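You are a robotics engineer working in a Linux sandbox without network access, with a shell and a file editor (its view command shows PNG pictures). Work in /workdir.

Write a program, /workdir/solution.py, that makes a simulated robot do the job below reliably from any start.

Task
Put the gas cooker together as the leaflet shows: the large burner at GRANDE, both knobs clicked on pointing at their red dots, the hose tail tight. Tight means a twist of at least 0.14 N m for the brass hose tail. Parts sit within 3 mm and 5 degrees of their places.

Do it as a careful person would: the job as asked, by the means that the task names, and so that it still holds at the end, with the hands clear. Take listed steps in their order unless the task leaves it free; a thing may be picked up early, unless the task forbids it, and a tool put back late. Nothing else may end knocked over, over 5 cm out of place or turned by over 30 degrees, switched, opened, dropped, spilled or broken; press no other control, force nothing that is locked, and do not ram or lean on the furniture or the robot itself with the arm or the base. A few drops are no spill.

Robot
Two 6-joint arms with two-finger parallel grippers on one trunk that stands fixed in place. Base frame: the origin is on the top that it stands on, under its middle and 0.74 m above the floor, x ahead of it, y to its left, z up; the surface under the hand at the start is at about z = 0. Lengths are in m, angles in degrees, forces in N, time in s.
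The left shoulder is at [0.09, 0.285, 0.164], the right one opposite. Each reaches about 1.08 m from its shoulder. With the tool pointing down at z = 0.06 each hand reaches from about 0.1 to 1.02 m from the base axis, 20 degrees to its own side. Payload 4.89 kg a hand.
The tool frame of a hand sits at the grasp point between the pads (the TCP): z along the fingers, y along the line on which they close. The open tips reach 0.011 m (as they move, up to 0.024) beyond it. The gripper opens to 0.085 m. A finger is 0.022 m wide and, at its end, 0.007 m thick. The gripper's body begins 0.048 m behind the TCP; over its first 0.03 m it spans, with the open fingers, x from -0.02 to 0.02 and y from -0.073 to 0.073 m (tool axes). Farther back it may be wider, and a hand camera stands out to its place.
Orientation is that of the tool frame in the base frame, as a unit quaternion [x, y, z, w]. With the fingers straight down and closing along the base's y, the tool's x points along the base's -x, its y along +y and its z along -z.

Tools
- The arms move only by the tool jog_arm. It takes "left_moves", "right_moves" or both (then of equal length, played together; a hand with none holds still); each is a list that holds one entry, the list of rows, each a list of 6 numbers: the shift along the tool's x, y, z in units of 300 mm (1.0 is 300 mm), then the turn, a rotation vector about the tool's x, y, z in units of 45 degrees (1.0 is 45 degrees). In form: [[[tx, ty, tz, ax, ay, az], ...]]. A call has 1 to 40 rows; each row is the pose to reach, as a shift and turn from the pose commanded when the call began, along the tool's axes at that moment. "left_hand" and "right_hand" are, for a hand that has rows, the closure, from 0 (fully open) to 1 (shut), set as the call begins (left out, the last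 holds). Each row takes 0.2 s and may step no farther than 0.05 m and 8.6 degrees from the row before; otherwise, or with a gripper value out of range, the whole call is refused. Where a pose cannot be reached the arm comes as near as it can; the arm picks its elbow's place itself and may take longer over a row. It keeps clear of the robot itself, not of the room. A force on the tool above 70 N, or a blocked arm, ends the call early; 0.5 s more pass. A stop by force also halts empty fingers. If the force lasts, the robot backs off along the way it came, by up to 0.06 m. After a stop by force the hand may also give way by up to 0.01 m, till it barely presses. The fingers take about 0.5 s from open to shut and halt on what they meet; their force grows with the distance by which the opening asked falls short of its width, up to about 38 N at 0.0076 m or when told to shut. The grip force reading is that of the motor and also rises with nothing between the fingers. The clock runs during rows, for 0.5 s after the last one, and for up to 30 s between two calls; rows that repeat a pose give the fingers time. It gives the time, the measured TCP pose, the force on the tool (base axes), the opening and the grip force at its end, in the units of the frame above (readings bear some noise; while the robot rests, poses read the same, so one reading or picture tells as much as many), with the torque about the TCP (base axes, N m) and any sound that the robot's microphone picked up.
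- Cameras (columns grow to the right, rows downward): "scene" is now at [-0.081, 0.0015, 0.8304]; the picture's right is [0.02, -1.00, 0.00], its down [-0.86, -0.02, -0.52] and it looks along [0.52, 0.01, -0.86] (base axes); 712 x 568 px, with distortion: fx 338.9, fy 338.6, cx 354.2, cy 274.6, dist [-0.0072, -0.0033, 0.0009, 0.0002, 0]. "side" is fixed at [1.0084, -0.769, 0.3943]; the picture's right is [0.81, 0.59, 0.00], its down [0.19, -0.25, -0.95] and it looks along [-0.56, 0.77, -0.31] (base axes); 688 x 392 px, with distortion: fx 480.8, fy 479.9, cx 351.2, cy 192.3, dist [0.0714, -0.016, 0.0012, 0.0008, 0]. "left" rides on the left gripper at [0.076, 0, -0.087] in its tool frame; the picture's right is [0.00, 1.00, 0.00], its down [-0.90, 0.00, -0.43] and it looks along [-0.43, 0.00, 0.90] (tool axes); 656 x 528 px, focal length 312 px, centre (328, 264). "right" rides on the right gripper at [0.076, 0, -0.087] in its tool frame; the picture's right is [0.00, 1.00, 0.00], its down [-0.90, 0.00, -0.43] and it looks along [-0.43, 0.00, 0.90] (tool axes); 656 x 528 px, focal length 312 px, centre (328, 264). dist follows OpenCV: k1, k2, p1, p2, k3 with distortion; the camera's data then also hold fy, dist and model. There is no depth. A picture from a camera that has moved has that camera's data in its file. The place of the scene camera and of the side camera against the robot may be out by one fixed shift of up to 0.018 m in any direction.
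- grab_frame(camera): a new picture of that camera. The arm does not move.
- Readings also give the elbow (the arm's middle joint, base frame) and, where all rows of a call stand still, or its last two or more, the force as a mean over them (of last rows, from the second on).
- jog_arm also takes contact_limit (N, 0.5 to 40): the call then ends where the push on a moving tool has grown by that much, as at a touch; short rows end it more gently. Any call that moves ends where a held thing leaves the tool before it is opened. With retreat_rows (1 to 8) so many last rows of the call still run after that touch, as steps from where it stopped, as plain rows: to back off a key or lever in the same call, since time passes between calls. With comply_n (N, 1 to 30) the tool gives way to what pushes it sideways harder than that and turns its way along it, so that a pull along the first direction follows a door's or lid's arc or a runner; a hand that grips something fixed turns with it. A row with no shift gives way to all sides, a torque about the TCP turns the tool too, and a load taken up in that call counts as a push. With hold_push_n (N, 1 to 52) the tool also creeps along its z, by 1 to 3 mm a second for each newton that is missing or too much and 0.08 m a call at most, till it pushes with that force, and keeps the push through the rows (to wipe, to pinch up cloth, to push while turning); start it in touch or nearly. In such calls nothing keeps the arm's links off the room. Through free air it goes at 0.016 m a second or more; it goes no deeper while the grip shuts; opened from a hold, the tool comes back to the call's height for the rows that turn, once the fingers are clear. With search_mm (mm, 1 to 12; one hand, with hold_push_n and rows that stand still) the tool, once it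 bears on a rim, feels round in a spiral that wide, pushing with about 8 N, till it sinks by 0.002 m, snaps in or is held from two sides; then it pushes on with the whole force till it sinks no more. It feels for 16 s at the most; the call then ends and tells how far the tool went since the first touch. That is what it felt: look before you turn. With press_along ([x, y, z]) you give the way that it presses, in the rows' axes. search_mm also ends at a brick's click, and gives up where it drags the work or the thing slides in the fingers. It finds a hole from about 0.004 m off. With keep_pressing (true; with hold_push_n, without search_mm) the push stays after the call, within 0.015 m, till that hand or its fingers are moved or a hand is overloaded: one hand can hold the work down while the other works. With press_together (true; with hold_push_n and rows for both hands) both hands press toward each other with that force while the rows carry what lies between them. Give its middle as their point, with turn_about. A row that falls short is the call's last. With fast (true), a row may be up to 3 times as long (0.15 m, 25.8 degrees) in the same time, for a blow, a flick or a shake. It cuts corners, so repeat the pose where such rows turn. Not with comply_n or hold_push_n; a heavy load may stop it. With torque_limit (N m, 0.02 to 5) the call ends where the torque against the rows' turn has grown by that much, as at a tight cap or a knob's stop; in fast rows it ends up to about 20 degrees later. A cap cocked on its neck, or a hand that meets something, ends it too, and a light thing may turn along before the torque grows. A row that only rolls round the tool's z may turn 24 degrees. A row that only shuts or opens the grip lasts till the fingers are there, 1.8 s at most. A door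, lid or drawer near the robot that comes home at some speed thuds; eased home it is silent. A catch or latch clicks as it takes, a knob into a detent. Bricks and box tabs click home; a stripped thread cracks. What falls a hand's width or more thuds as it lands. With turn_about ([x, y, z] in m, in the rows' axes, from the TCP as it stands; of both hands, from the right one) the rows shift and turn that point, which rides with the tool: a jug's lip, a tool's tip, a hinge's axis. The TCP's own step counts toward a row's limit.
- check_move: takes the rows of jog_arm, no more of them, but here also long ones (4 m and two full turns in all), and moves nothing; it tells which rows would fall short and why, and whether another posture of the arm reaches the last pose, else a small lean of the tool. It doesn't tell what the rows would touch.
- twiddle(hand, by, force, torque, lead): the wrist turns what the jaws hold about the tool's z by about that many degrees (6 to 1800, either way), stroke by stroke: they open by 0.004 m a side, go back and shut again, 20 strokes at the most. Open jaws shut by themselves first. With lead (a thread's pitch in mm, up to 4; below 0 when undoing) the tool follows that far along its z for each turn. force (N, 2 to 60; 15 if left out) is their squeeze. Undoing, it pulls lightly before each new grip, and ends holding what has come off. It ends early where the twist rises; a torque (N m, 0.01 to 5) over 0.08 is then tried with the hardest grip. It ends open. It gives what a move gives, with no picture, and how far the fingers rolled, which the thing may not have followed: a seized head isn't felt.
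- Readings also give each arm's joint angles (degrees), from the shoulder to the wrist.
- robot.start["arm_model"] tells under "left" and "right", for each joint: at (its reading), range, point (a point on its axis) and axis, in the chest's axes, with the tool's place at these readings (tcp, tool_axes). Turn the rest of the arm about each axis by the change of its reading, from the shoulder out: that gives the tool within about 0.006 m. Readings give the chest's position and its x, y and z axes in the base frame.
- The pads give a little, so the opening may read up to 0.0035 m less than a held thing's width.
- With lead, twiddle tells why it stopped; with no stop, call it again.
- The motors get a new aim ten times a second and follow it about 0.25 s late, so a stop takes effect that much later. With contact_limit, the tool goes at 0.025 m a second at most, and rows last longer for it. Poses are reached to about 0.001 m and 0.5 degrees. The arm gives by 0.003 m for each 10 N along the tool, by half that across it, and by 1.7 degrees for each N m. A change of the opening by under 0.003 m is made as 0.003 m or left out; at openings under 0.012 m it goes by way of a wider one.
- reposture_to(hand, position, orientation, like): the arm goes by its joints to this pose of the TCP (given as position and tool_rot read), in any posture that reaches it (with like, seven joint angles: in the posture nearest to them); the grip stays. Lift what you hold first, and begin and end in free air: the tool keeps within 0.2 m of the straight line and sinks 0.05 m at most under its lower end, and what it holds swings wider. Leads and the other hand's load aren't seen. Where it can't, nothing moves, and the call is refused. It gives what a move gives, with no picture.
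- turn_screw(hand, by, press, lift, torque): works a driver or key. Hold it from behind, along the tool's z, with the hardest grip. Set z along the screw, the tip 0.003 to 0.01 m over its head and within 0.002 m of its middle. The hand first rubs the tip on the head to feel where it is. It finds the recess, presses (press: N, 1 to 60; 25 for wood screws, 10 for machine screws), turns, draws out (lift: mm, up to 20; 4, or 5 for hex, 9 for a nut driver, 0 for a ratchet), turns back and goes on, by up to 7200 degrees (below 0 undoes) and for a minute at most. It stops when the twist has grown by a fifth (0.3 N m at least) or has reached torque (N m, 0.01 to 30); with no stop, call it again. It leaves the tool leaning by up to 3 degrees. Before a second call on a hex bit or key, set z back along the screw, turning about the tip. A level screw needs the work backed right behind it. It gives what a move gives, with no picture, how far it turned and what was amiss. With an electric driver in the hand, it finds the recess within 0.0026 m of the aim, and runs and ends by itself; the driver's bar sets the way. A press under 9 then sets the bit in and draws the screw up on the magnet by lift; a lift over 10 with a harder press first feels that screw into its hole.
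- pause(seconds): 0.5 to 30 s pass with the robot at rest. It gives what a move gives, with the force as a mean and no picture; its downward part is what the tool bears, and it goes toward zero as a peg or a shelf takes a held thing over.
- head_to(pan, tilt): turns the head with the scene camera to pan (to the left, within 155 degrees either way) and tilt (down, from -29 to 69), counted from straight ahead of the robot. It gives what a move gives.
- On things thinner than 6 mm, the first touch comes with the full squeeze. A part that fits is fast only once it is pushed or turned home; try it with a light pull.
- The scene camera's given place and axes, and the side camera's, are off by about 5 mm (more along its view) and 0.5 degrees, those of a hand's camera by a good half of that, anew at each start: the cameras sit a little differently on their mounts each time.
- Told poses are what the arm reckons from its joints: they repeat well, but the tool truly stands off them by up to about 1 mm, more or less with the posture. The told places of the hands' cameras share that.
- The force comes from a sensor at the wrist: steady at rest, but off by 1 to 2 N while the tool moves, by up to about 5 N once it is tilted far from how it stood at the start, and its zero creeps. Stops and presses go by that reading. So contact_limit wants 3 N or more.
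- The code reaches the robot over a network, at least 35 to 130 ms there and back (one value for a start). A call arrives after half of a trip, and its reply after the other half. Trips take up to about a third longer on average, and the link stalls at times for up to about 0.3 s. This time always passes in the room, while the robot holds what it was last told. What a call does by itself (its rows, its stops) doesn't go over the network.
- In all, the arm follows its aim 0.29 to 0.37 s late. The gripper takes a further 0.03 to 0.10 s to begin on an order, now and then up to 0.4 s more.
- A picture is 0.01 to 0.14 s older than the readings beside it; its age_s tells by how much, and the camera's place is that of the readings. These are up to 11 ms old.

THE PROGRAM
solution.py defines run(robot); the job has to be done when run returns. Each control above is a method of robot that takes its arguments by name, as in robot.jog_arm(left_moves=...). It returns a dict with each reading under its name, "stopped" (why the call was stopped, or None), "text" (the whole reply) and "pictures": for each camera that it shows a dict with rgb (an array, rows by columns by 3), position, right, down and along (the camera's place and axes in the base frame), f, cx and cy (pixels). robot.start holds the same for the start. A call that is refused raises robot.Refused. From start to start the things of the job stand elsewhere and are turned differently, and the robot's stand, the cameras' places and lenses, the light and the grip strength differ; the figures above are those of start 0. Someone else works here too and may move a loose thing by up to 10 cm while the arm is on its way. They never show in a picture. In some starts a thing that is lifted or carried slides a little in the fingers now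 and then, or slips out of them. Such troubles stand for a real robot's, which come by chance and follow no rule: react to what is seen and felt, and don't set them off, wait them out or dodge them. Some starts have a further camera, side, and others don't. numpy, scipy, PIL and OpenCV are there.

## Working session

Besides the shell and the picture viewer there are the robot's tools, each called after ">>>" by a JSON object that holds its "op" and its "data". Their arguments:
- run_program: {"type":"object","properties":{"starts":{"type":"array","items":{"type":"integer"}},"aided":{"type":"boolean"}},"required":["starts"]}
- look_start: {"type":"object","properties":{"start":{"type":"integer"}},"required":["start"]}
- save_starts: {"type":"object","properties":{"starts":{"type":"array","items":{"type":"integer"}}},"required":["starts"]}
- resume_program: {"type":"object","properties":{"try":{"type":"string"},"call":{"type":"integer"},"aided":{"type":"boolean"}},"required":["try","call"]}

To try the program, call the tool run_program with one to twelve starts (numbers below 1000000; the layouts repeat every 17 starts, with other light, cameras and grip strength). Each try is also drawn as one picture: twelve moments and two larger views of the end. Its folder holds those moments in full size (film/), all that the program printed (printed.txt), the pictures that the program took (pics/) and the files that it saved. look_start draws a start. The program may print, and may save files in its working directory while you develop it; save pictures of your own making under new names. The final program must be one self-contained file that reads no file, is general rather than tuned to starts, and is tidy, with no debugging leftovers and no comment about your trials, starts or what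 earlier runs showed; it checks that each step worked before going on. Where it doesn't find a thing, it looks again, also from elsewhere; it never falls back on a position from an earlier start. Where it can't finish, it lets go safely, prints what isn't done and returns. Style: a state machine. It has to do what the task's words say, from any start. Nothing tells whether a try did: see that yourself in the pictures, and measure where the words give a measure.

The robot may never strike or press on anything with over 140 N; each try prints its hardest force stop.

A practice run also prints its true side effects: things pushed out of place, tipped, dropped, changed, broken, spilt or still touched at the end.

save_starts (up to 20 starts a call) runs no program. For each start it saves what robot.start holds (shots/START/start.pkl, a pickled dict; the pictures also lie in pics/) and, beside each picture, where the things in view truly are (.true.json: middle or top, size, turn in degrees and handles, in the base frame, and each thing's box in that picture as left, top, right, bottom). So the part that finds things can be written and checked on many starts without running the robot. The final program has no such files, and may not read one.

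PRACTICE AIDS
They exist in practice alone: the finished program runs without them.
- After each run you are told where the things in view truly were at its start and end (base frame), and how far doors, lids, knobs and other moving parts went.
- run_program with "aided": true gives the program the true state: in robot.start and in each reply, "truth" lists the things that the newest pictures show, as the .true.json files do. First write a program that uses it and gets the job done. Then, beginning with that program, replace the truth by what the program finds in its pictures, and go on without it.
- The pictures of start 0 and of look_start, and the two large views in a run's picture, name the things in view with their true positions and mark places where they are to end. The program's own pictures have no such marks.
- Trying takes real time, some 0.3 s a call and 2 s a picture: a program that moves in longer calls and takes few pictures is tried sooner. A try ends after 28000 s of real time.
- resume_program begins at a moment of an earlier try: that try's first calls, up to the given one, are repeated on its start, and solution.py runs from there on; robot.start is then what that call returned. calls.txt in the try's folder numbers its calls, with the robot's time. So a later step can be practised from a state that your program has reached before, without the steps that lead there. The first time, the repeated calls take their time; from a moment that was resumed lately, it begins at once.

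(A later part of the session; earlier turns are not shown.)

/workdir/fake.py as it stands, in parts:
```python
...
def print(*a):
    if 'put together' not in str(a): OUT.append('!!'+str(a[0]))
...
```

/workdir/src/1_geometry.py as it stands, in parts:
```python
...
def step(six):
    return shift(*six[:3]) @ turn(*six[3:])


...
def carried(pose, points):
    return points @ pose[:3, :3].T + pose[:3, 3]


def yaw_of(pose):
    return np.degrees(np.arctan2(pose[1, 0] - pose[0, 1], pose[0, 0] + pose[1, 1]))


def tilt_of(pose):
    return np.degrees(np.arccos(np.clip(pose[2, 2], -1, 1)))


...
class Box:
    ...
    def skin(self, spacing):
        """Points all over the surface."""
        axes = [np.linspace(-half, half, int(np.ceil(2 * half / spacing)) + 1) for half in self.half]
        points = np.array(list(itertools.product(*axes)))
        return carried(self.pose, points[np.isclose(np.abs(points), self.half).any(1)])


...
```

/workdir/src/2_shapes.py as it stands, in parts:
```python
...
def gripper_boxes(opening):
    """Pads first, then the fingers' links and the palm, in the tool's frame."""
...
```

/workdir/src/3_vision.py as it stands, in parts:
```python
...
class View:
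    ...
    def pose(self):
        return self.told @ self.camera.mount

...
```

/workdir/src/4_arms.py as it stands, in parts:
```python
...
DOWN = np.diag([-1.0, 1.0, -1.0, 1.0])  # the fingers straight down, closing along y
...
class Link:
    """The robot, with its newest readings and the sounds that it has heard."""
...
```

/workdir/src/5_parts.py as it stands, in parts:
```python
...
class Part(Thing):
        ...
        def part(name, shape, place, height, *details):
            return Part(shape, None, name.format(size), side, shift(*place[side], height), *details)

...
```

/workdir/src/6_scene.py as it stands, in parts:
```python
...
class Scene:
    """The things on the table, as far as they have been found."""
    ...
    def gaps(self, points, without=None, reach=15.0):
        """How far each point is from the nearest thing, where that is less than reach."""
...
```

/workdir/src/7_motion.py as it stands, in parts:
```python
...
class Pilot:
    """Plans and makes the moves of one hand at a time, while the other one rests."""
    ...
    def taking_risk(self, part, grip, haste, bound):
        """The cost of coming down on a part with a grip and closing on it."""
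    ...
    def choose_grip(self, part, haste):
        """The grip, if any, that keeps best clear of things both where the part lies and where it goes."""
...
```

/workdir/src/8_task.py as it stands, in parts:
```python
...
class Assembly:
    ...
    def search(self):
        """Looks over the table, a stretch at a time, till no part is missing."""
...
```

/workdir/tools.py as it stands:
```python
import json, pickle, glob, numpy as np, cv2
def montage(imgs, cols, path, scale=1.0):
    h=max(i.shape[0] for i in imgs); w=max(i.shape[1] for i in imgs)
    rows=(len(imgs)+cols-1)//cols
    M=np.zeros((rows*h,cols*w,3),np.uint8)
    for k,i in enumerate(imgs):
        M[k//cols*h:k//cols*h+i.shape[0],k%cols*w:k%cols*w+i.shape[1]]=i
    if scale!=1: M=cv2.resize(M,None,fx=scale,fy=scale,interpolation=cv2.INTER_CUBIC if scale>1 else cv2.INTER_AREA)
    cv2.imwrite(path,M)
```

```bash
cd /workdir && cat devwrap.py; n=$(grep -n "TROUBLE" runs/030_start110/log.txt | sed -n 2p | cut -d: -f1); sed -n "$((n-14)),$((n+60))p" runs/030_start110/log.txt | cut -c1-260
```

```text
# ---- development wrapper
import pickle, time
np.set_printoptions(precision=1, suppress=True, linewidth=200)
def _show(T): return "None" if T is None else f"({T[0,3]:.1f},{T[1,3]:.1f},{T[2,3]:.1f}) y{yaw_of(T):.1f} t{tilt_of(T):.1f}"
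_LOG=open('log.txt','w'); _N=[0]; _SH=[]; _T0=time.process_time()
def _log(*a): print(*a,file=_LOG,flush=True)
_call=Link.call
def _c(self,control,**a):
    _N[0]+=1
    try: r=_call(self,control,**a)
    except Trouble as t: _log('   REFUSED',t); raise
    h='left' if 'left_moves' in a or a.get('hand')=='left' else 'right'
    extra={k:v for k,v in a.items() if not k.endswith('_moves') and k not in('press_along','hand')}
    ex=[l for l in r['text'].split('\n') if not l.startswith(('left_','right_','chest','head pan','t:','left joints','right joints','hardest','stops so'))]
    _log(f"   #{_N[0]} t{r['t']:.0f} {control[:3]} {h[0]} n{len(a.get(h+'_moves',[[]])[0])}",{k:round(v,2) for k,v in extra.items()} or '',np.array(r[h+'_position'])*1000,'F',r[h+'_force'],'Tz',r[h+'_wrist_torque'][2],'w',round(r[h+'_width']*1000,1),'pan',r[h+'_joint angles'][0],'j7',r[h+'_joint angles'][6],ex or '')
    return r
Link.call=_c
_look=Hand.look
def _l(self):
    _N[0]+=1; v=_look(self); _SH.append(dict(n=_N[0],hand=self.name,told=v.told,tool=v.tool,opening=self.opening,mount=self.camera.mount,white=self.camera.white,focal=v.focal,middle=v.middle,state=_ST[0],png=cv2.imencode('.png',np.uint8(v.image))[1],things=[(getattr(t,'name',''),t.pose) for t in _A[0].scene.known()]))
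    _log(f"   #{_N[0]} look {len(_SH)-1}"); return v
Hand.look=_l
_bf=best_fit
def best_fit(guesses,views,slack,others,spans,axes=None):
    first=guesses[0].pose if guesses else None
    s,b=_bf(guesses,views,slack,others,spans,axes)
    if b is not None and not _Q[0] and (_ST[0].split()[0]!='SURVEY' or b.shape in(COOKER,LEAFLET,TRAY)): _log(f"     fit {'cooker' if b.shape is COOKER else ''} {s:.2f} v{len(views)}",_show(b.pose),'moved',step_between(first,b.pose) if axes is None else ('in axes',step_between(axes,b.pose@inv(first)@axes)))
    return s,b
_cg=Pilot.choose_grip
def _g(self,part,haste):
    t=time.process_time(); g=_cg(self,part,haste)
    if g: _log(f"     grip {'TURNING' if g.turning else ''} risk {self.taking_risk(part,g,0,99):.1f} slant {tilt_of(part.pose@g.pose@DOWN):.0f} own {g.cost:.1f} lean {tilt_of(g.pose@DOWN):.0f} yaw {yaw_of(part.pose@g.pose@DOWN):.0f} open {g.opening:.0f} cpu {time.process_time()-t:.1f}")
    return g
Pilot.choose_grip=_g
_ST=['']; _A=[None]; _Q=[0]
def _quiet(name):
    f=getattr(Scene,name)
    def g(self,part,*a):
        _Q[0]=1; r=f(self,part,*a); _Q[0]=0; _log('     ',name,*((round(float(r.belief),2),_show(r.thing and r.thing.pose)) if isinstance(r,Find) else (round(float(r),2),_show(part.pose)))); return r
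    setattr(Scene,name,g)
_quiet('measure'); _quiet('find_tumbled'); _quiet('sight')
def _wrap(name):
    f=getattr(Assembly,name)
    def g(self):
        _ST[0]=name.upper()+' '+(self.part.name if self.part else ''); _log(_ST[0],f'cpu {time.process_time()-_T0:.0f}')
        try: r=f(self)
        except Trouble as t: _log('  TROUBLE',t); raise
        except Exception:
            import traceback; _log('  TROUBLE BUG',traceback.format_exc()); raise
        if name=='survey':
            for t in self.scene.known(): _log('  ',getattr(t,'name',''),_show(t.pose))
            for h in self.pilot.hands.values(): _log('  mount',np.round(step_between(np.eye(4),h.camera.mount),2).tolist(),h.camera.white)
        if name=='inspect': _log('  inspected',[(p.name.split()[-1],np.round(self.scene.misfit(p),1).tolist()) for p in self.scene.parts if p.fitted])
        if name in('check','set','click','screw'): _log('  misfit',self.scene.misfit(self.part))
        return r
    setattr(Assembly,name,g)
for _s in State:
    if _s is not State.END: _wrap(_s.name.lower())
def run(robot):
    a=_A[0]=Assembly(robot)
    DEVHOOK(a)
    try: a.run()
    finally:
        pickle.dump(_SH,open('views.pkl','wb')); _log('END cpu',time.process_time()-_T0,[l for l in a.link.reading['text'].split('\n') if l.startswith(('hardest','stops so'))])
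        for p in a.scene.parts:
            if p.fitted: _log('  final',p.name,a.scene.misfit(p))
def DEVHOOK(a): pass
      sight 1.0 (343.3,210.5,4.1) y0.0 t0.3
     fit  0.75 v1 (404.4,345.0,3.7) y0.1 t0.2 moved [ 0.1  0.8  0.7  0.1 -0.4  0. ]
APPROACH the small burner cap cpu 42
     grip  risk 14.6 slant 0 own 6.8 lean 0 yaw -90 open 58 cpu 2.9
   #168 t291 jog l n13 {'left_hand': 0.32} [344.  210.7  79.5] F [0.5, 0.0, -0.3] Tz 0.0 w 58.3 pan 14.3 j7 -75.6 
   #169 look 48
      sight 1.0 (343.9,210.5,4.3) y-0.0 t1.6
      measure 1.0 (344.1,210.7,4.8) y-0.0 t3.4
     grip  risk 17.4 slant 3 own 0.0 lean 0 yaw -90 open 58 cpu 1.3
TAKE the small burner cap cpu 47
   #170 t294 jog l n2 {'left_hand': 0.32} [340.5 210.   71.8] F [-0.2, 0.1, -0.2] Tz 0.01 w 58.3 pan 16.0 j7 -74.3 
   #171 t296 jog l n10 {'contact_limit': 5} [341.7 209.8  30.8] F [0.0, 0.4, -0.1] Tz 0.0 w 58.3 pan 15.5 j7 -74.8 
   #172 t298 jog l n3 {'left_hand': 1.0} [341.5 209.9  31.6] F [-1.4, 0.5, 3.2] Tz 0.03 w 43.9 pan 15.5 j7 -74.5 
   #173 t300 jog l n4 {'contact_limit': 15} [342.  209.8  42.3] F [-0.2, 0.2, -4.1] Tz 0.01 w 43.9 pan 15.3 j7 -74.7 ['stopped in row 3 (left hand): the held thing left the tool; the commanded pose is now the measured one']
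  TROUBLE stopped in row 3 (left hand): the held thing left the tool; the commanded pose is now the measured one
RECOVER the small burner cap cpu 47
   #174 t302 jog l n7  [339.4 209.8  87.3] F [0.9, 0.4, -4.4] Tz -0.03 w 43.9 pan 15.4 j7 -74.6 
NEXT the small burner cap cpu 47
SEEK the small burner cap cpu 47
   #175 t304 jog l n8 {'left_hand': 0.0} [387.9 172.7 250.9] F [-0.1, 0.6, -0.3] Tz 0.01 w 85.2 pan 20.4 j7 -19.5 
   #176 look 49
   #177 t308 jog l n12 {'left_hand': 0.0} [312.5 184.3 254. ] F [0.6, 0.6, -1.0] Tz 0.0 w 85.2 pan 29.8 j7 69.6 
   #178 look 50
   #179 t311 jog l n12 {'left_hand': 0.0} [311.9 236.1 253.8] F [-0.3, 0.3, -0.4] Tz -0.03 w 85.2 pan 3.2 j7 -35.8 
   #180 look 51
      find_tumbled 0.73 (340.6,232.7,6.7) y0.7 t13.5
   #181 t330 jog l n5 {'left_hand': 0.0} [383.3 195.6 117.4] F [0.0, 0.3, 0.0] Tz 0.01 w 85.2 pan 17.6 j7 -22.1 
   #182 look 52
   #183 t334 jog l n12 {'left_hand': 0.0} [346.3 238.8 131.5] F [-0.3, 0.0, -1.1] Tz -0.01 w 85.2 pan 17.8 j7 56.7 
   #184 look 53
   #185 t337 jog l n11 {'left_hand': 0.0} [345.7 227.6 132.3] F [-0.4, 0.0, -0.7] Tz -0.01 w 85.2 pan 4.9 j7 -34.0 
   #186 look 54
      find_tumbled 0.76 (338.0,233.0,6.4) y-0.8 t3.8
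NEXT the small burner cap cpu 80
FIND the small burner cap cpu 80
   #187 t353 jog l n5 {'left_hand': 0.0} [367.  182.9  85.9] F [-0.6, 0.5, 0.2] Tz 0.0 w 85.2 pan 22.0 j7 -37.7 
   #188 look 55
      sight 1.0 (338.1,233.0,6.3) y-0.9 t3.8
     fit  0.16 v1 (401.8,342.5,4.3) y3.4 t1.2 moved [-2.5 -1.6  1.3  0.2 -1.5  3.4]
APPROACH the small burner cap cpu 83
     grip  risk 3.6 slant 4 own 0.6 lean 8 yaw -1 open 58 cpu 0.7
   #189 t359 jog l n9 {'left_hand': 0.32} [336.9 233.4  77.9] F [-0.3, -0.5, -0.4] Tz 0.01 w 58.3 pan 10.7 j7 10.1 
   #190 look 56
      sight 1.0 (338.3,233.0,6.0) y-0.9 t2.7
      measure 1.0 (338.3,233.0,6.0) y-0.9 t2.7
     grip  risk 2.9 slant 5 own 0.6 lean 8 yaw -1 open 58 cpu 0.2
TAKE the small burner cap cpu 88
   #191 t365 jog l n2 {'left_hand': 0.32} [335.6 233.3  72.5] F [-0.1, 0.2, -0.1] Tz 0.01 w 58.3 pan 10.8 j7 9.6 
   #192 t367 jog l n9 {'contact_limit': 5} [337.2 233.2  32.2] F [-0.3, 0.2, -0.1] Tz 0.01 w 58.3 pan 10.8 j7 10.1 
   #193 t368 jog l n3 {'left_hand': 1.0} [337.1 233.7  34.1] F [-0.4, 0.3, 0.1] Tz -0.01 w 41.5 pan 11.1 j7 10.7 ['stopped in row 1 (left hand): the force on the tool passed its limit at 70 N (the readings are from after the stop); the commanded pose is now th
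  TROUBLE stopped in row 1 (left hand): the force on the tool passed its limit at 70 N (the readings are from after the stop); the commanded pose is now the measured one
RECOVER the small burner cap cpu 88
   #194 t370 jog l n7  [336.3 233.9  79.4] F [-0.5, 0.1, -1.4] Tz -0.01 w 41.5 pan 11.1 j7 10.7 
NEXT the small burner cap cpu 88
FIND the small burner cap cpu 88
   #195 t372 jog l n3 {'left_hand': 0.0} [397.2 232.5  86.3] F [-0.8, 0.4, 0.0] Tz 0.01 w 85.2 pan 7.6 j7 7.5 
   #196 look 57
      sight 1.0 (338.5,233.0,5.8) y-0.6 t2.4
     fit  0.11 v1 (403.5,343.4,2.5) y1.3 t0.9 moved [-0.7 -0.7 -0.5  0.4  0.5  1.3]
NEXT the small burner cap cpu 91
   #197 t378 jog l n9 {'left_hand': 0.0} [549.2 368.6 301.8] F [-0.1, -0.3, -0.1] Tz -0.01 w 85.2 pan -11.6 j7 17.8 
   #198 look 58
     fit  0.64 v1 (393.4,334.3,3.1) y4.2 t0.2 moved [1.4 0.2 0.1 0.1 0.1 0.1]
     fit  0.06 v1 (631.4,230.3,3.1) y49.1 t4.6 moved [ 4.6 -3.2  0.1 -1.1 -4.4  0.6]
     fit  0.05 v1 (617.8,574.8,3.4) y1.9 t0.8 moved [ 3.8  0.8  0.4  0.1 -0.8  1.9]
     fit  0.06 v1 (446.2,392.3,3.1) y55.2 t0.3 moved [ 0.3 -3.6  0.1 -0.1 -0.3 -1.4]
FIND the small burner cap cpu 93
   #199 t382 jog l n9 {'left_hand': 0.0} [397.6 233.1  85.2] F [0.0, 0.5, 0.3] Tz 0.01 w 85.2 pan 7.8 j7 7.8 
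   #200 look 59
      sight 1.0 (338.5,232.5,5.6) y-1.0 t5.0
APPROACH the small burner cap cpu 96
     grip  risk 0.5 slant 8 own 7.4 lean 8 yaw -46 open 58 cpu 1.5
   #201 t389 jog l n7 {'left_hand': 0.32} [344.9 235.1  81.5] F [0.4, 0.1, 0.0] Tz 0.0 w 58.1 pan 9.6 j7 -36.6 
   #202 look 60
      sight 1.0 (338.5,232.6,5.2) y-1.0 t5.8
```

```bash
cd /workdir && cat > t51.py <<'E'
import pickle,cv2,numpy as np
V=pickle.load(open('runs/030_start110/views.pkl','rb'))
ims=[cv2.imdecode(V[i]['png'],1)[...,::-1] for i in (48,55,56,57)]
cv2.imwrite('view/a110.png',np.vstack([np.hstack(ims[:2]),np.hstack(ims[2:])]))
E
python3 t51.py; n=$(grep -n "TROUBLE" runs/030_start110/log.txt | sed -n 3p | cut -d: -f1); sed -n "$((n+24)),$((n+40))p" runs/030_start110/log.txt | cut -c1-220; grep -h "hardest" runs/0[23]*_start*/log.txt | sed 's/END cpu [0-9.]*//' | sort | uniq -c | sort -rn | head -20
```

```text
      sight 1.0 (338.5,232.6,5.2) y-1.0 t5.8
      measure 1.0 (338.5,232.6,5.2) y-1.0 t5.8
     grip  risk 0.6 slant 8 own 7.4 lean 8 yaw -46 open 58 cpu 0.8
TAKE the small burner cap cpu 103
   #203 t394 jog l n2 {'left_hand': 0.32} [344.7 235.7  75.2] F [-0.1, 0.2, -0.2] Tz 0.01 w 58.1 pan 8.9 j7 -37.3 
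   #204 t397 jog l n9 {'contact_limit': 5} [341.7 234.   35.6] F [-0.1, 0.0, 0.2] Tz 0.0 w 58.1 pan 9.3 j7 -37.4 
   #205 t398 jog l n3 {'left_hand': 1.0} [341.8 234.   35.7] F [-0.1, 0.0, 0.2] Tz 0.0 w 41.5 pan 9.3 j7 -37.4 
   #206 t400 jog l n4 {'contact_limit': 15} [341.4 234.1  56.1] F [-0.1, 0.1, -0.9] Tz 0.0 w 41.5 pan 9.3 j7 -37.4 
CARRY the small burner cap cpu 103
   #207 t402 jog l n3  [340.9 233.2 110. ] F [-0.1, 0.3, -1.3] Tz 0.0 w 41.5 pan 9.5 j7 -37.3 
   #208 t404 jog l n7  [502.1  39.  155.6] F [-0.6, 0.6, -1.0] Tz -0.02 w 41.5 pan 29.8 j7 -40.2 
SET the small burner cap cpu 103
   #209 look 61
     fit  0.61 v1 (501.4,41.5,125.0) y-25.3 t0.4 moved ('in axes', array([ 0. , -0. ,  0. , -0. ,  0.2,  0. ]))
     fit  0.64 v1 (501.1,42.1,124.9) y-25.2 t3.6 moved ('in axes', array([-0.2, -0.1,  0.2, -0. ,  3.6, -0. ]))
     fit  0.69 v1 (493.4,62.1,84.0) y-25.8 t1.4 moved [-0.1 -0.2 -0.  -1.  -0.4 -0. ]
   #210 t406 jog l n5  [494.1  59.  133.9] F [-0.3, 0.2, -0.6] Tz 0.0 w 41.5 pan 28.2 j7 -41.8 
      1  ['stops so far: 1, the hardest at 70 N']
```

View /workdir/view/a110.png

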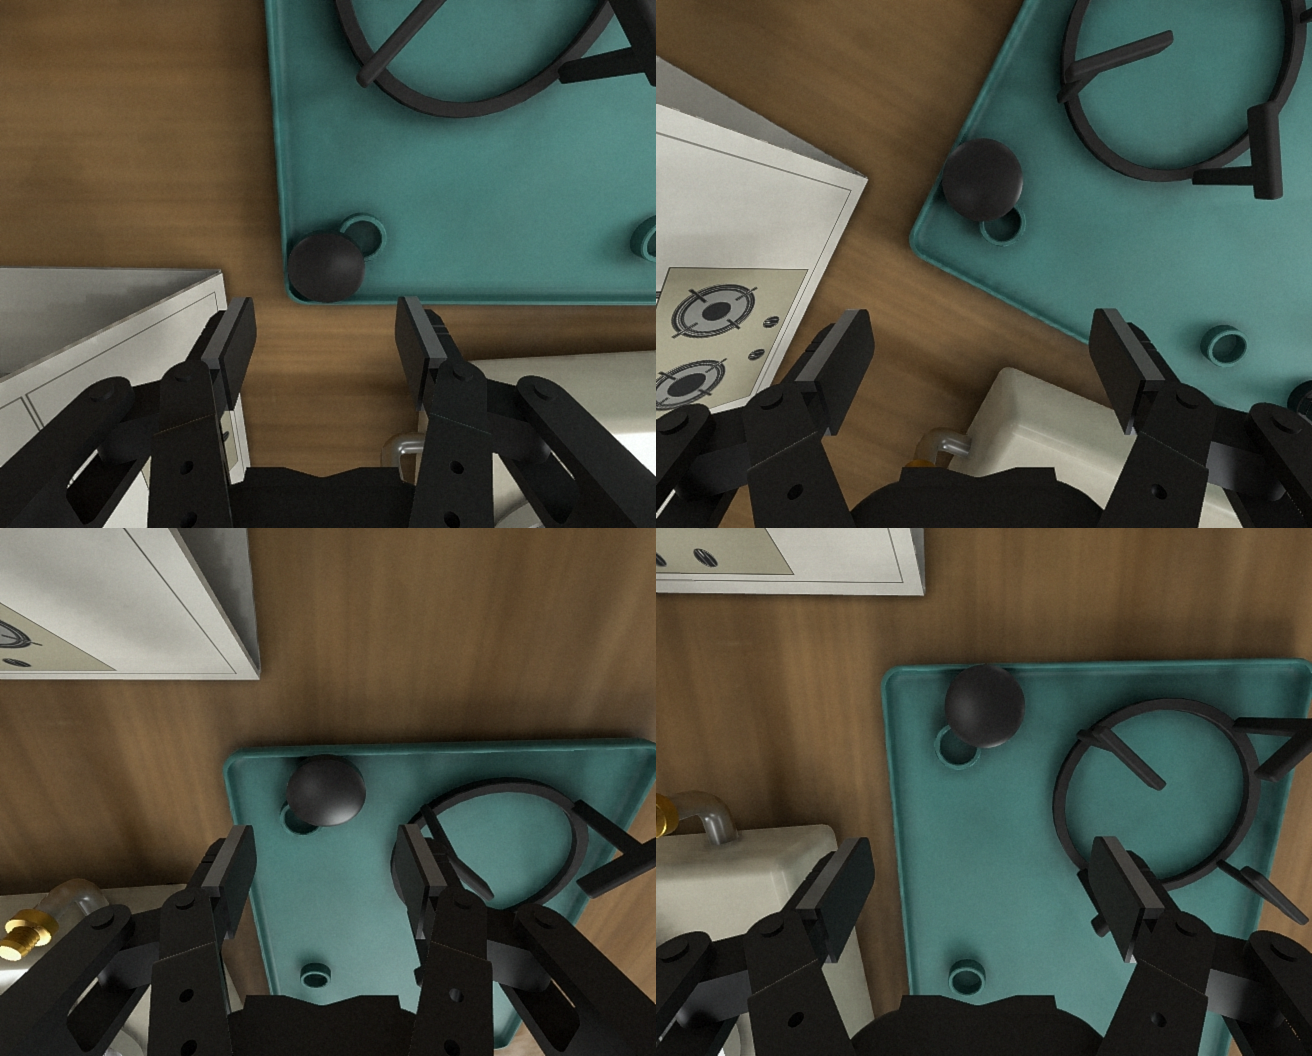

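```bash
cd /workdir && cat > t52.py <<'E'
import glob,re,collections
rows=[]
for f in sorted(glob.glob('runs/02[4-9]_start*/log.txt')+glob.glob('runs/03*_start*/log.txt')):
    L=open(f).read().split('\n'); st=int(re.search(r'start(\d+)',f).group(1))
    for i,l in enumerate(L):
        if l.startswith('TAKE'):
            g=L[i-1].strip(); m=re.search(r'risk ([\d.]+)',g)
            j=i+1; out=[]
            while j<len(L) and L[j].startswith(' '): 
                k=re.search(r"F (\[.*?\]) Tz \S+ w (\S+)",L[j])
                if k: out.append((eval(k.group(1)),float(k.group(2)),"hand': 1.0" in L[j]))
                j+=1
            c=[n for n,o in enumerate(out) if o[2]]
            rows.append((f[5:8],st,st%17,l.split(' cpu')[0][9:],float(m.group(1)) if m else -1,g,out[c[0]-1:] if c else out))
import pickle; pickle.dump(rows,open('/tmp/rows.pkl','wb'))
print(len(rows))
for r in sorted(rows,key=lambda r:(r[2],r[3])):
    if r[4]>7: print(r[0],r[1],'L',r[2],r[3],r[5][5:-8],[(o[0][2],o[1]) for o in r[6]])
import numpy as np
D=collections.defaultdict(list)
for r in rows:
    if len(r[6])>=3 and r[6][1][2] and 'TURN' not in r[5]: D[r[3]].append((r[6][1][1],r[6][2][0][2]-r[6][0][0][2],r[6][1][0][2]-r[6][0][0][2]))
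for k,v in D.items():
    v=np.array(v); print(k,len(v),'w',np.percentile(v[:,0],[0,2,50,98,100]).round(1),'load',np.percentile(v[:,1],[0,2,50,98,100]).round(1),'Fclose',np.percentile(v[:,2],[0,50,98,100]).round(1))
E
python3 t52.py; grep -h "left the tool" runs/02[6-9]*/log.txt runs/030*/log.txt | grep '#' | sed 's/.*F \(\[[^]]*\]\).* w \([0-9.]*\) .*/\1 \2/' | tr '\n' ';'
```

```text
828
024 1005 L 2 small burner cap TURNING risk 7.2 slant 63 own 0.0 lean 135 yaw -20 open 58 [(2.4, 58.0), (2.2, 42.4), (0.7, 42.4)]
024 1005 L 2 small burner cap  risk 27.1 slant 38 own 15.8 lean 30 yaw -42 open 58 [(0.9, 58.4), (3.4, 42.0), (0.0, 42.0)]
024 2010 L 4 large flame ring TURNING risk 10.6 slant 30 own 0.0 lean 150 yaw 150 open 70 [(-1.1, 69.9), (-0.6, 53.6), (-1.8, 53.6)]
028 125 L 6 small burner cap  risk 17.7 slant 4 own 9.4 lean 8 yaw 14 open 51 [(-0.6, 51.1), (-0.4, 41.9), (-1.4, 41.9)]
025 110 L 8 small burner cap  risk 16.0 slant 4 own 7.4 lean 8 yaw 33 open 58 [(1.4, 58.3), (1.6, 42.0), (-0.2, 42.0)]
027 110 L 8 small burner cap  risk 20.7 slant 3 own 0.0 lean 0 yaw -90 open 58 [(-0.5, 58.3), (3.1, 43.9), (-4.2, 43.9)]
028 127 L 8 small burner cap  risk 18.7 slant 4 own 7.4 lean 8 yaw 29 open 58 [(0.4, 58.0), (4.0, 41.5), (-0.8, 41.5)]
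030 110 L 8 small burner cap  risk 17.4 slant 3 own 0.0 lean 0 yaw -90 open 58 [(-0.1, 58.3), (3.2, 43.9), (-4.1, 43.9)]
030 144 L 8 small burner cap  risk 12.7 slant 4 own 7.4 lean 8 yaw 29 open 58 [(0.8, 58.4), (0.6, 42.0), (-0.9, 42.0)]
024 4008 L 13 small burner's knob  risk 21.2 slant 1 own 2.0 lean 0 yaw 32 open 21 [(-0.1, 21.5), (0.2, 21.5), (0.3, 21.5)]
024 4008 L 13 small burner's knob  risk 21.8 slant 1 own 2.0 lean 0 yaw -148 open 21 [(4.3, 20.3), (3.1, 11.9), (-0.9, 11.9)]
large burner's drip dish 61 w [0.  3.9 4.4 5.3 5.3] load [-2.  -1.8 -1.1 -0.3  0.2] Fclose [-0.6  0.2  0.8  0.9]
small burner's drip dish 61 w [0.  3.3 5.2 5.3 5.3] load [-1.8 -1.7 -1.2 -0.4 -0.1] Fclose [-0.5  0.1  0.9  1.9]
small burner head 61 w [39.4 39.5 39.9 40.2 40.3] load [-1.9 -1.8 -1.1 -0.3 -0.2] Fclose [-0.5  0.1  2.9  3.2]
large burner head 62 w [53.2 53.4 54.  54.1 54.1] load [-2.2 -2.  -1.3 -0.5  0. ] Fclose [-0.6  0.1  2.6  2.7]
large flame ring 61 w [51.9 52.  54.  54.1 54.1] load [-3.3 -2.6 -1.4 -0.7 -0.5] Fclose [-1.   0.1  2.8  3. ]
small flame ring 65 w [ 0.  10.7 38.8 40.1 40.1] load [-2.2 -2.1 -1.2 -0.5 -0.2] Fclose [-0.7  0.   2.9  3.1]
small burner cap 76 w [41.1 41.1 42.  43.  43.9] load [-4.5 -3.8 -1.2 -0.3  0.3] Fclose [-0.6  0.2  8.5 10.7]
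large burner cap 61 w [54.7 54.8 55.9 56.2 56.2] load [-2.3 -2.2 -1.2 -0.7 -0.3] Fclose [-0.7  0.2  3.6  3.8]
large burner's pan support 62 w [0.  4.7 4.8 5.  5.2] load [-3.  -2.9 -2.3 -1.2  0.1] Fclose [-0.4  0.4  1.1  2.8]
small burner's pan support 61 w [4.7 4.7 4.8 4.9 5. ] load [-3.6 -3.3 -2.3 -1.4 -1.3] Fclose [-0.6  0.2  1.5  2.1]
large burner's knob 62 w [ 0.  11.8 12.  12.2 12.2] load [-1.6 -1.6 -0.8  0.1  0.2] Fclose [-0.5  0.2  0.8  0.8]
small burner's knob 61 w [11.8 11.8 12.  12.2 12.2] load [-5.2 -1.7 -0.7 -0.1  0. ] Fclose [-1.2  0.1  0.9  1.3]
hose tail 61 w [22.3 22.3 22.8 22.9 22.9] load [-2.2 -2.  -1.  -0.2  0.3] Fclose [-0.4  0.2  0.9  1.4]
[-0.1, -0.4, 0.1] 0.0;[0.0, 0.2, -0.4] 0.0;[0.0, 0.4, -4.2] 43.9;[0.3, 0.2, -0.3] 0.0;[0.7, -0.1, 0.7] 0.0;[0.2, 0.7, 0.1] 0.0;[-0.5, 0.3, 0.3] 0.0;[0.0, 0.2, 0.3] 0.0;[0.1, -0.6, -0.3] 0.0;[-0.2, -0.3, -0.3] 19.5;[-1.0, -0.3, -0.4] 5.1;[-0.2, 0.2, -4.1] 43.9;[-0.5, 0.6, -0.6] 10.6;[-0.4, -0.1, 0.0] 0.0;[0.1, 0.3, -0.2] 3.6;[0.7, 0.2, 0.3] 0.0;
```

```bash
cd /workdir && cp -r src bak/src_030 && cat dev.py ed.py && sed -n 1,60p fake.py
```

```text
import glob, pickle, json, time
exec(''.join(open(f).read() for f in sorted(glob.glob('/workdir/src/[0-9]_*.py'))))
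from tools import montage
np.set_printoptions(precision=2,suppress=True,linewidth=200)
def toolpose(r,h):
    T=shift(*np.multiply(r[h+'_position'],1000)); T[:3,:3]=Rotation.from_quat(r[h+'_tool_rot']).as_matrix(); return T
def mkview(s,cams):
    h=s['hand']; return View(s['pic'],cams[h],toolpose(s['read'],h),s['read'][h+'_width']*1000)
def show(T): return f"({T[0,3]:.1f},{T[1,3]:.1f},{T[2,3]:.1f}) yaw {yaw_of(T):.1f} tilt {tilt_of(T):.1f}"
def overlay(v,things,P=None,half=None,size=380,others=(),gamma=0.7,draw=True):
    if P is None: P=carried(things[0].pose,things[0].shape.edges[:,:3].mean(0))
    u=v.pixels(carried(inv(v.pose),np.array(P,float)))
    if half is None: half=np.abs(v.pixels(carried(inv(v.pose)@things[0].pose,things[0].shape.edges[:,:3]))-u).max()*1.15
    sc=size/2/half; M=np.array([[sc,0,(half-u[0])*sc],[0,sc,(half-u[1])*sc]],float)
    im=cv2.warpAffine(np.uint8(255*(v.image[:,:,::-1]/255)**gamma),M,(size,size),flags=cv2.INTER_CUBIC)
    for t in things if draw else ():
        E=carried(t.pose,t.shape.edges[:,:3]); E=E[v.sees(E,t,others)]
        for q in v.pixels(carried(inv(v.pose),E)): cv2.circle(im,tuple(np.round((M@np.r_[q,1])*16).astype(int).tolist()),14,(0,0,255),-1,cv2.LINE_AA,4)
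    return im
def truth(k):
    out={}
    for f in glob.glob(f'/workdir/shots/{k%17}/pics/*.true.json'):
        for t in json.load(open(f))['things']: out[(t['name'],tuple(t['centre']))]=t
    return list(out.values())
def loadviews(run):
    out=[]
    for s in pickle.load(open(glob.glob(f'/workdir/runs/{run}/views.pkl')[0],'rb')):
        v=View.__new__(View); v.camera=Camera(s['mount'],s['white']); v.tool=s['tool']; v.gripper=Thing(Shape(gripper_boxes(s['opening'])),s['tool'])
        v.image=cv2.imdecode(s['png'],1).astype(np.float32); v.focal=s['focal']; v.middle=s['middle']; v.told=s['told']; v.maps={}; v.rec=s; v.opening=s['opening']; out.append(v)
    return out
SHAPES={p.name:p.shape for p in Scene().parts}
def thingsof(v):
    un=[ROOM.shape,COOKER,LEAFLET,TRAY,TRAY]; out={}
    for i,(n,T) in enumerate(v.rec['things']):
        if n: out[n]=Thing(SHAPES[n],T)
        else: out[['trunk','cooker','leaflet','trayR','trayL'][i]]=Thing(un[i],T)
    return out
def full(v,things=(),gamma=0.7):
    im=np.uint8(255*(v.image[:,:,::-1]/255)**gamma).copy()
    for t in things:
        E=carried(t.pose,t.shape.edges[:,:3]); E=E[v.sees(E,t,things)]
        for q in v.pixels(carried(inv(v.pose),E)): cv2.circle(im,tuple(np.round(q*16).astype(int).tolist()),12,(0,0,255),-1,cv2.LINE_AA,4)
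    return im
def rep(f,*pairs):
    f='/workdir/src/'+f if not f.startswith('/') else f; s=open(f).read()
    for a,b in zip(pairs[::2],pairs[1::2]):
        assert s.count(a)==1,(s.count(a),a)
        s=s.replace(a,b)
    open(f,'w').write(s)
def method(f,name,text,indent='    '):
    """replace the def called name (to the next def/class/comment at the same or lower indent)"""
    import re
    f='/workdir/src/'+f; s=open(f).read()
    m=re.search(rf'^{indent}def {name}\(.*?(?=^{indent}(?:def |@|# --)|^(?:def |class |@|# --|[A-Z])|\Z)',s,re.S|re.M); assert m,name
    s=s[:m.start()]+(text.strip('\n')+('\n\n' if indent else '\n\n\n') if text else '')+s[m.end():]
    open(f,'w').write(s)
"""kinematic dry run with perfect perception"""
exec(open('t11.py').read().split("if __name__")[0])
class Fake:
    class Refused(Exception): pass
    def __init__(s): s.start=dict(r.start); s.rd=dict(r.start); s.a=None; s.rows=0
    def jog_arm(s,**k):
        h='left' if 'left_moves' in k else 'right'; rows=np.array(k[h+'_moves'][0])*[300,300,300,45,45,45]; T=toolpose(s.rd,h)
        prev=T
        for row in rows:
            P=T@step(row); d=step_between(prev,P); prev=P
            assert norm(d[:3])<50 and norm(d[3:])<8.6,d
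        s.rows+=len(rows)
        s.rd=dict(s.rd); s.rd[h+'_position']=P[:3,3]/1000; s.rd[h+'_tool_rot']=Rotation.from_matrix(P[:3,:3]).as_quat()
        if h+'_hand' in k:
            w=(1-k[h+'_hand'])*85
            if w<1: w=s.a.grip.width if s.a.grip else 3
            s.rd[h+'_width']=w/1000
        s.rd[h+'_force']=[0,0,0]; s.rd['stopped']=None; s.rd['text']='heard snap'; return s.rd
    def twiddle(s,**k): s.rd=dict(s.rd,text='rose to the torque asked for'); return s.rd
class V:
    def __init__(s,t): s.tool=t
Hand.look=lambda s:V(s.tool)
for n in('find_cooker','find_leaflet','follow_cooker','sight','measure','review','find_tray'): setattr(Scene,n,lambda s,*a,**k:1)
def _sits(s,p,*a):
    p.pose=s.seat_of(p)@turn(z=0); return True
Scene.sits=_sits; Scene.sort_pairs=lambda s:0
Assembly.see_hold=lambda s,v:setattr(s.part,'pose',s.hand.tool@s.pilot.hold)
refine=lambda *a,**k:0; edge_fits=lambda *a,**k:np.ones(1)
OUT=[]
_tr=Pilot.travel; _ch=cheapest; LAST=[None]
def cheapest(o,f,limit=np.inf):
    LAST[0]=_ch(o,f,limit); return LAST[0]
def tr(s,goal,opening=None):
    import inspect
    try: _tr(s,goal,opening)
    finally:
        c,w=LAST[0]
        if c>5 or (w and norm(w[1])): OUT.append(f"{ST[0]}:{s.hand.name[0]}{c:.0f}h{w and w[0]}"+(f"b{np.abs(w[1]).argmax()}:{w[1].sum():.0f}" if w and norm(w[1]) else ''))
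Pilot.travel=tr
ST=['']
def _wrap(name):
    f=getattr(Assembly,name)
    def g(self):
        ST[0]=name[:4]+(self.part.name.split()[-1][:3] if self.part else '')
        if name=='slide': OUT.append(f'SLIDE{self.slide_by:.0f}')
        if name=='take' and self.part.stage is not None: OUT.append('STAGE'+self.part.name.split()[-1])
        if name=='take':
            c=self.pilot.taking_risk(self.part,self.grip,0,99)
            if c+self.grip.cost>4: OUT.append(f'G{self.grip.cost:.0f}+{c:.0f}'+self.part.name.split()[-1])
        if name=='release':
            c=self.pilot.risk(self.hand.tool,self.grip.width+10,self.part); c2=self.pilot.risk(shift(z=45)@self.hand.tool,85,self.part)
            if c+c2>2: OUT.append(f'R{c:.0f}+{c2:.0f}'+self.part.name.split()[-1])
        return f(self)
    setattr(Assembly,name,g)
for _s in State:
    if _s is not State.END: _wrap(_s.name.lower())
import builtins
def print(*a):
    if 'put together' not in str(a): OUT.append('!!'+str(a[0]))
import dev; dev.cheapest=cheapest; dev.refine=refine; dev.edge_fits=edge_fits; dev.print=print
```

```bash
cd /workdir && cat > t53.py <<'E'
import sys,re
from dev import *
class R: pass
def setup(rec):
    sc=Scene(); un=[None,sc.cooker,sc.leaflet,sc.trays[-1],sc.trays[1]]; by={p.name:p for p in sc.parts}
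    for i,(n,T) in enumerate(rec['things']):
        if n: by[n].pose=T
        elif i: un[i].pose=T
    r=R(); r.start={}; link=Link(r); pl=Pilot(link,sc)
    for h in pl.hands.values():
        T=rec['tool'] if h.name==rec['hand'] else h.rest
        r.start.update({h.name+'_position':T[:3,3]/1000,h.name+'_tool_rot':Rotation.from_matrix(T[:3,:3]).as_quat(),h.name+'_width':0.085})
    pl.hand=pl.hands[rec['hand']]
    return sc,pl,by[rec['state'].split(' ',1)[1]]
def depth(sc,part,g):
    """how far the closed pads must rise to be clear"""
    P=carried(part.pose@g.pose,np.vstack([b.skin(1) for b in gripper_boxes(g.width)[:2]]))
    for d in np.arange(-3,12,0.5):
        if sc.gaps(P+(0,0,d),part).min()>0: return d
rng=np.random.default_rng(0)
for run in sys.argv[1:]:
    for rec in pickle.load(open(f'runs/{run}/views.pkl','rb')):
        if rec['state'].startswith('APPROACH') and ('small burner cap' in rec['state'] or ('4008' in run and 'knob' in rec['state'])):
            out=[]
            for k in range(4):
                sc,pl,p=setup(rec)
                if k: p.pose=p.pose@step(rng.normal(size=6)*(.5,.5,.5,2,2,0))
                t=time.process_time(); g=pl.choose_grip(p,0.1 if k%2 else 0.005)
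                out.append(g and f"{'T' if g.turning else ''}{g.cost:.0f}+{pl.taking_risk(p,g,0,999):.0f} l{tilt_of(g.pose@DOWN):.0f} y{yaw_of(p.pose@g.pose@DOWN):.0f} d{depth(sc,p,g)} {time.process_time()-t:.0f}s")
            print(run,out,flush=True)
E
RUNS="030_start110 027_start110 030_start144 028_start125 029_start142 024_start1005 024_start4008"
python3 t53.py $RUNS
```

```text
030_start110 ['7+15 l0 y-90 d0.0 3s', '7+15 l0 y-90 d0.0 2s', '0+17 l0 y-90 d6.0 3s', '7+24 l0 y-75 d1.0 3s']
030_start110 ['1+4 l8 y-1 d-3.0 1s', '1+1 l8 y-1 d-3.0 0s', '2+1 l15 y-1 d-3.0 1s', '1+3 l8 y-1 d-3.0 0s']
030_start110 ['7+1 l0 y-61 d-2.5 2s', '0+6 l0 y-91 d-3.0 1s', '4+2 l0 y-46 d-2.5 1s', '5+1 l8 y-46 d-2.5 1s']
027_start110 ['7+12 l0 y-90 d-0.5 4s', '7+16 l0 y-120 d0.5 3s', '7+5 l0 y-45 d-1.5 3s', '7+2 l0 y-15 d-2.5 2s']
027_start110 ['0+0 l0 y-4 d-3.0 0s', '0+1 l0 y-4 d-3.0 0s', '1+0 l8 y-4 d-3.0 0s', '0+0 l0 y-4 d-3.0 0s']
030_start144 ['7+14 l0 y-0 d0.0 4s', '7+11 l0 y-0 d-0.5 2s', '7+10 l0 y-0 d-0.5 3s', '7+6 l0 y-0 d-1.0 2s']
030_start144 ['7+15 l8 y30 d0.0 3s', '7+21 l8 y30 d0.5 3s', '7+9 l8 y45 d-1.0 3s', '7+12 l8 y14 d-1.0 2s']
028_start125 ['7+8 l0 y15 d-1.0 3s', '7+8 l0 y-0 d-1.0 2s', '7+5 l0 y90 d-1.5 3s', '7+9 l0 y15 d-0.5 2s']
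029_start142 ['7+6 l0 y-75 d-1.5 3s', '0+19 l0 y-90 d5.0 2s', '7+6 l0 y0 d-1.0 3s', '7+2 l0 y-30 d-2.5 1s']
029_start142 ['7+0 l0 y-0 d-3.0 2s', '7+0 l0 y-30 d-3.0 1s', '4+2 l0 y-15 d-2.5 1s', '7+6 l8 y-15 d-1.5 2s']
029_start142 ['7+1 l0 y-0 d-3.0 2s', '7+1 l0 y-15 d-3.0 1s', '7+1 l0 y-0 d-2.5 2s', '7+4 l0 y15 d-2.0 2s']Traceback (most recent call last):
  File "/workdir/t53.py", line 22, in <module>
    for rec in pickle.load(open(f'runs/{run}/views.pkl','rb')):
                           ~~~~^^^^^^^^^^^^^^^^^^^^^^^^^^^^^^
FileNotFoundError: [Errno 2] No such file or directory: 'runs/024_start1005/views.pkl'
```

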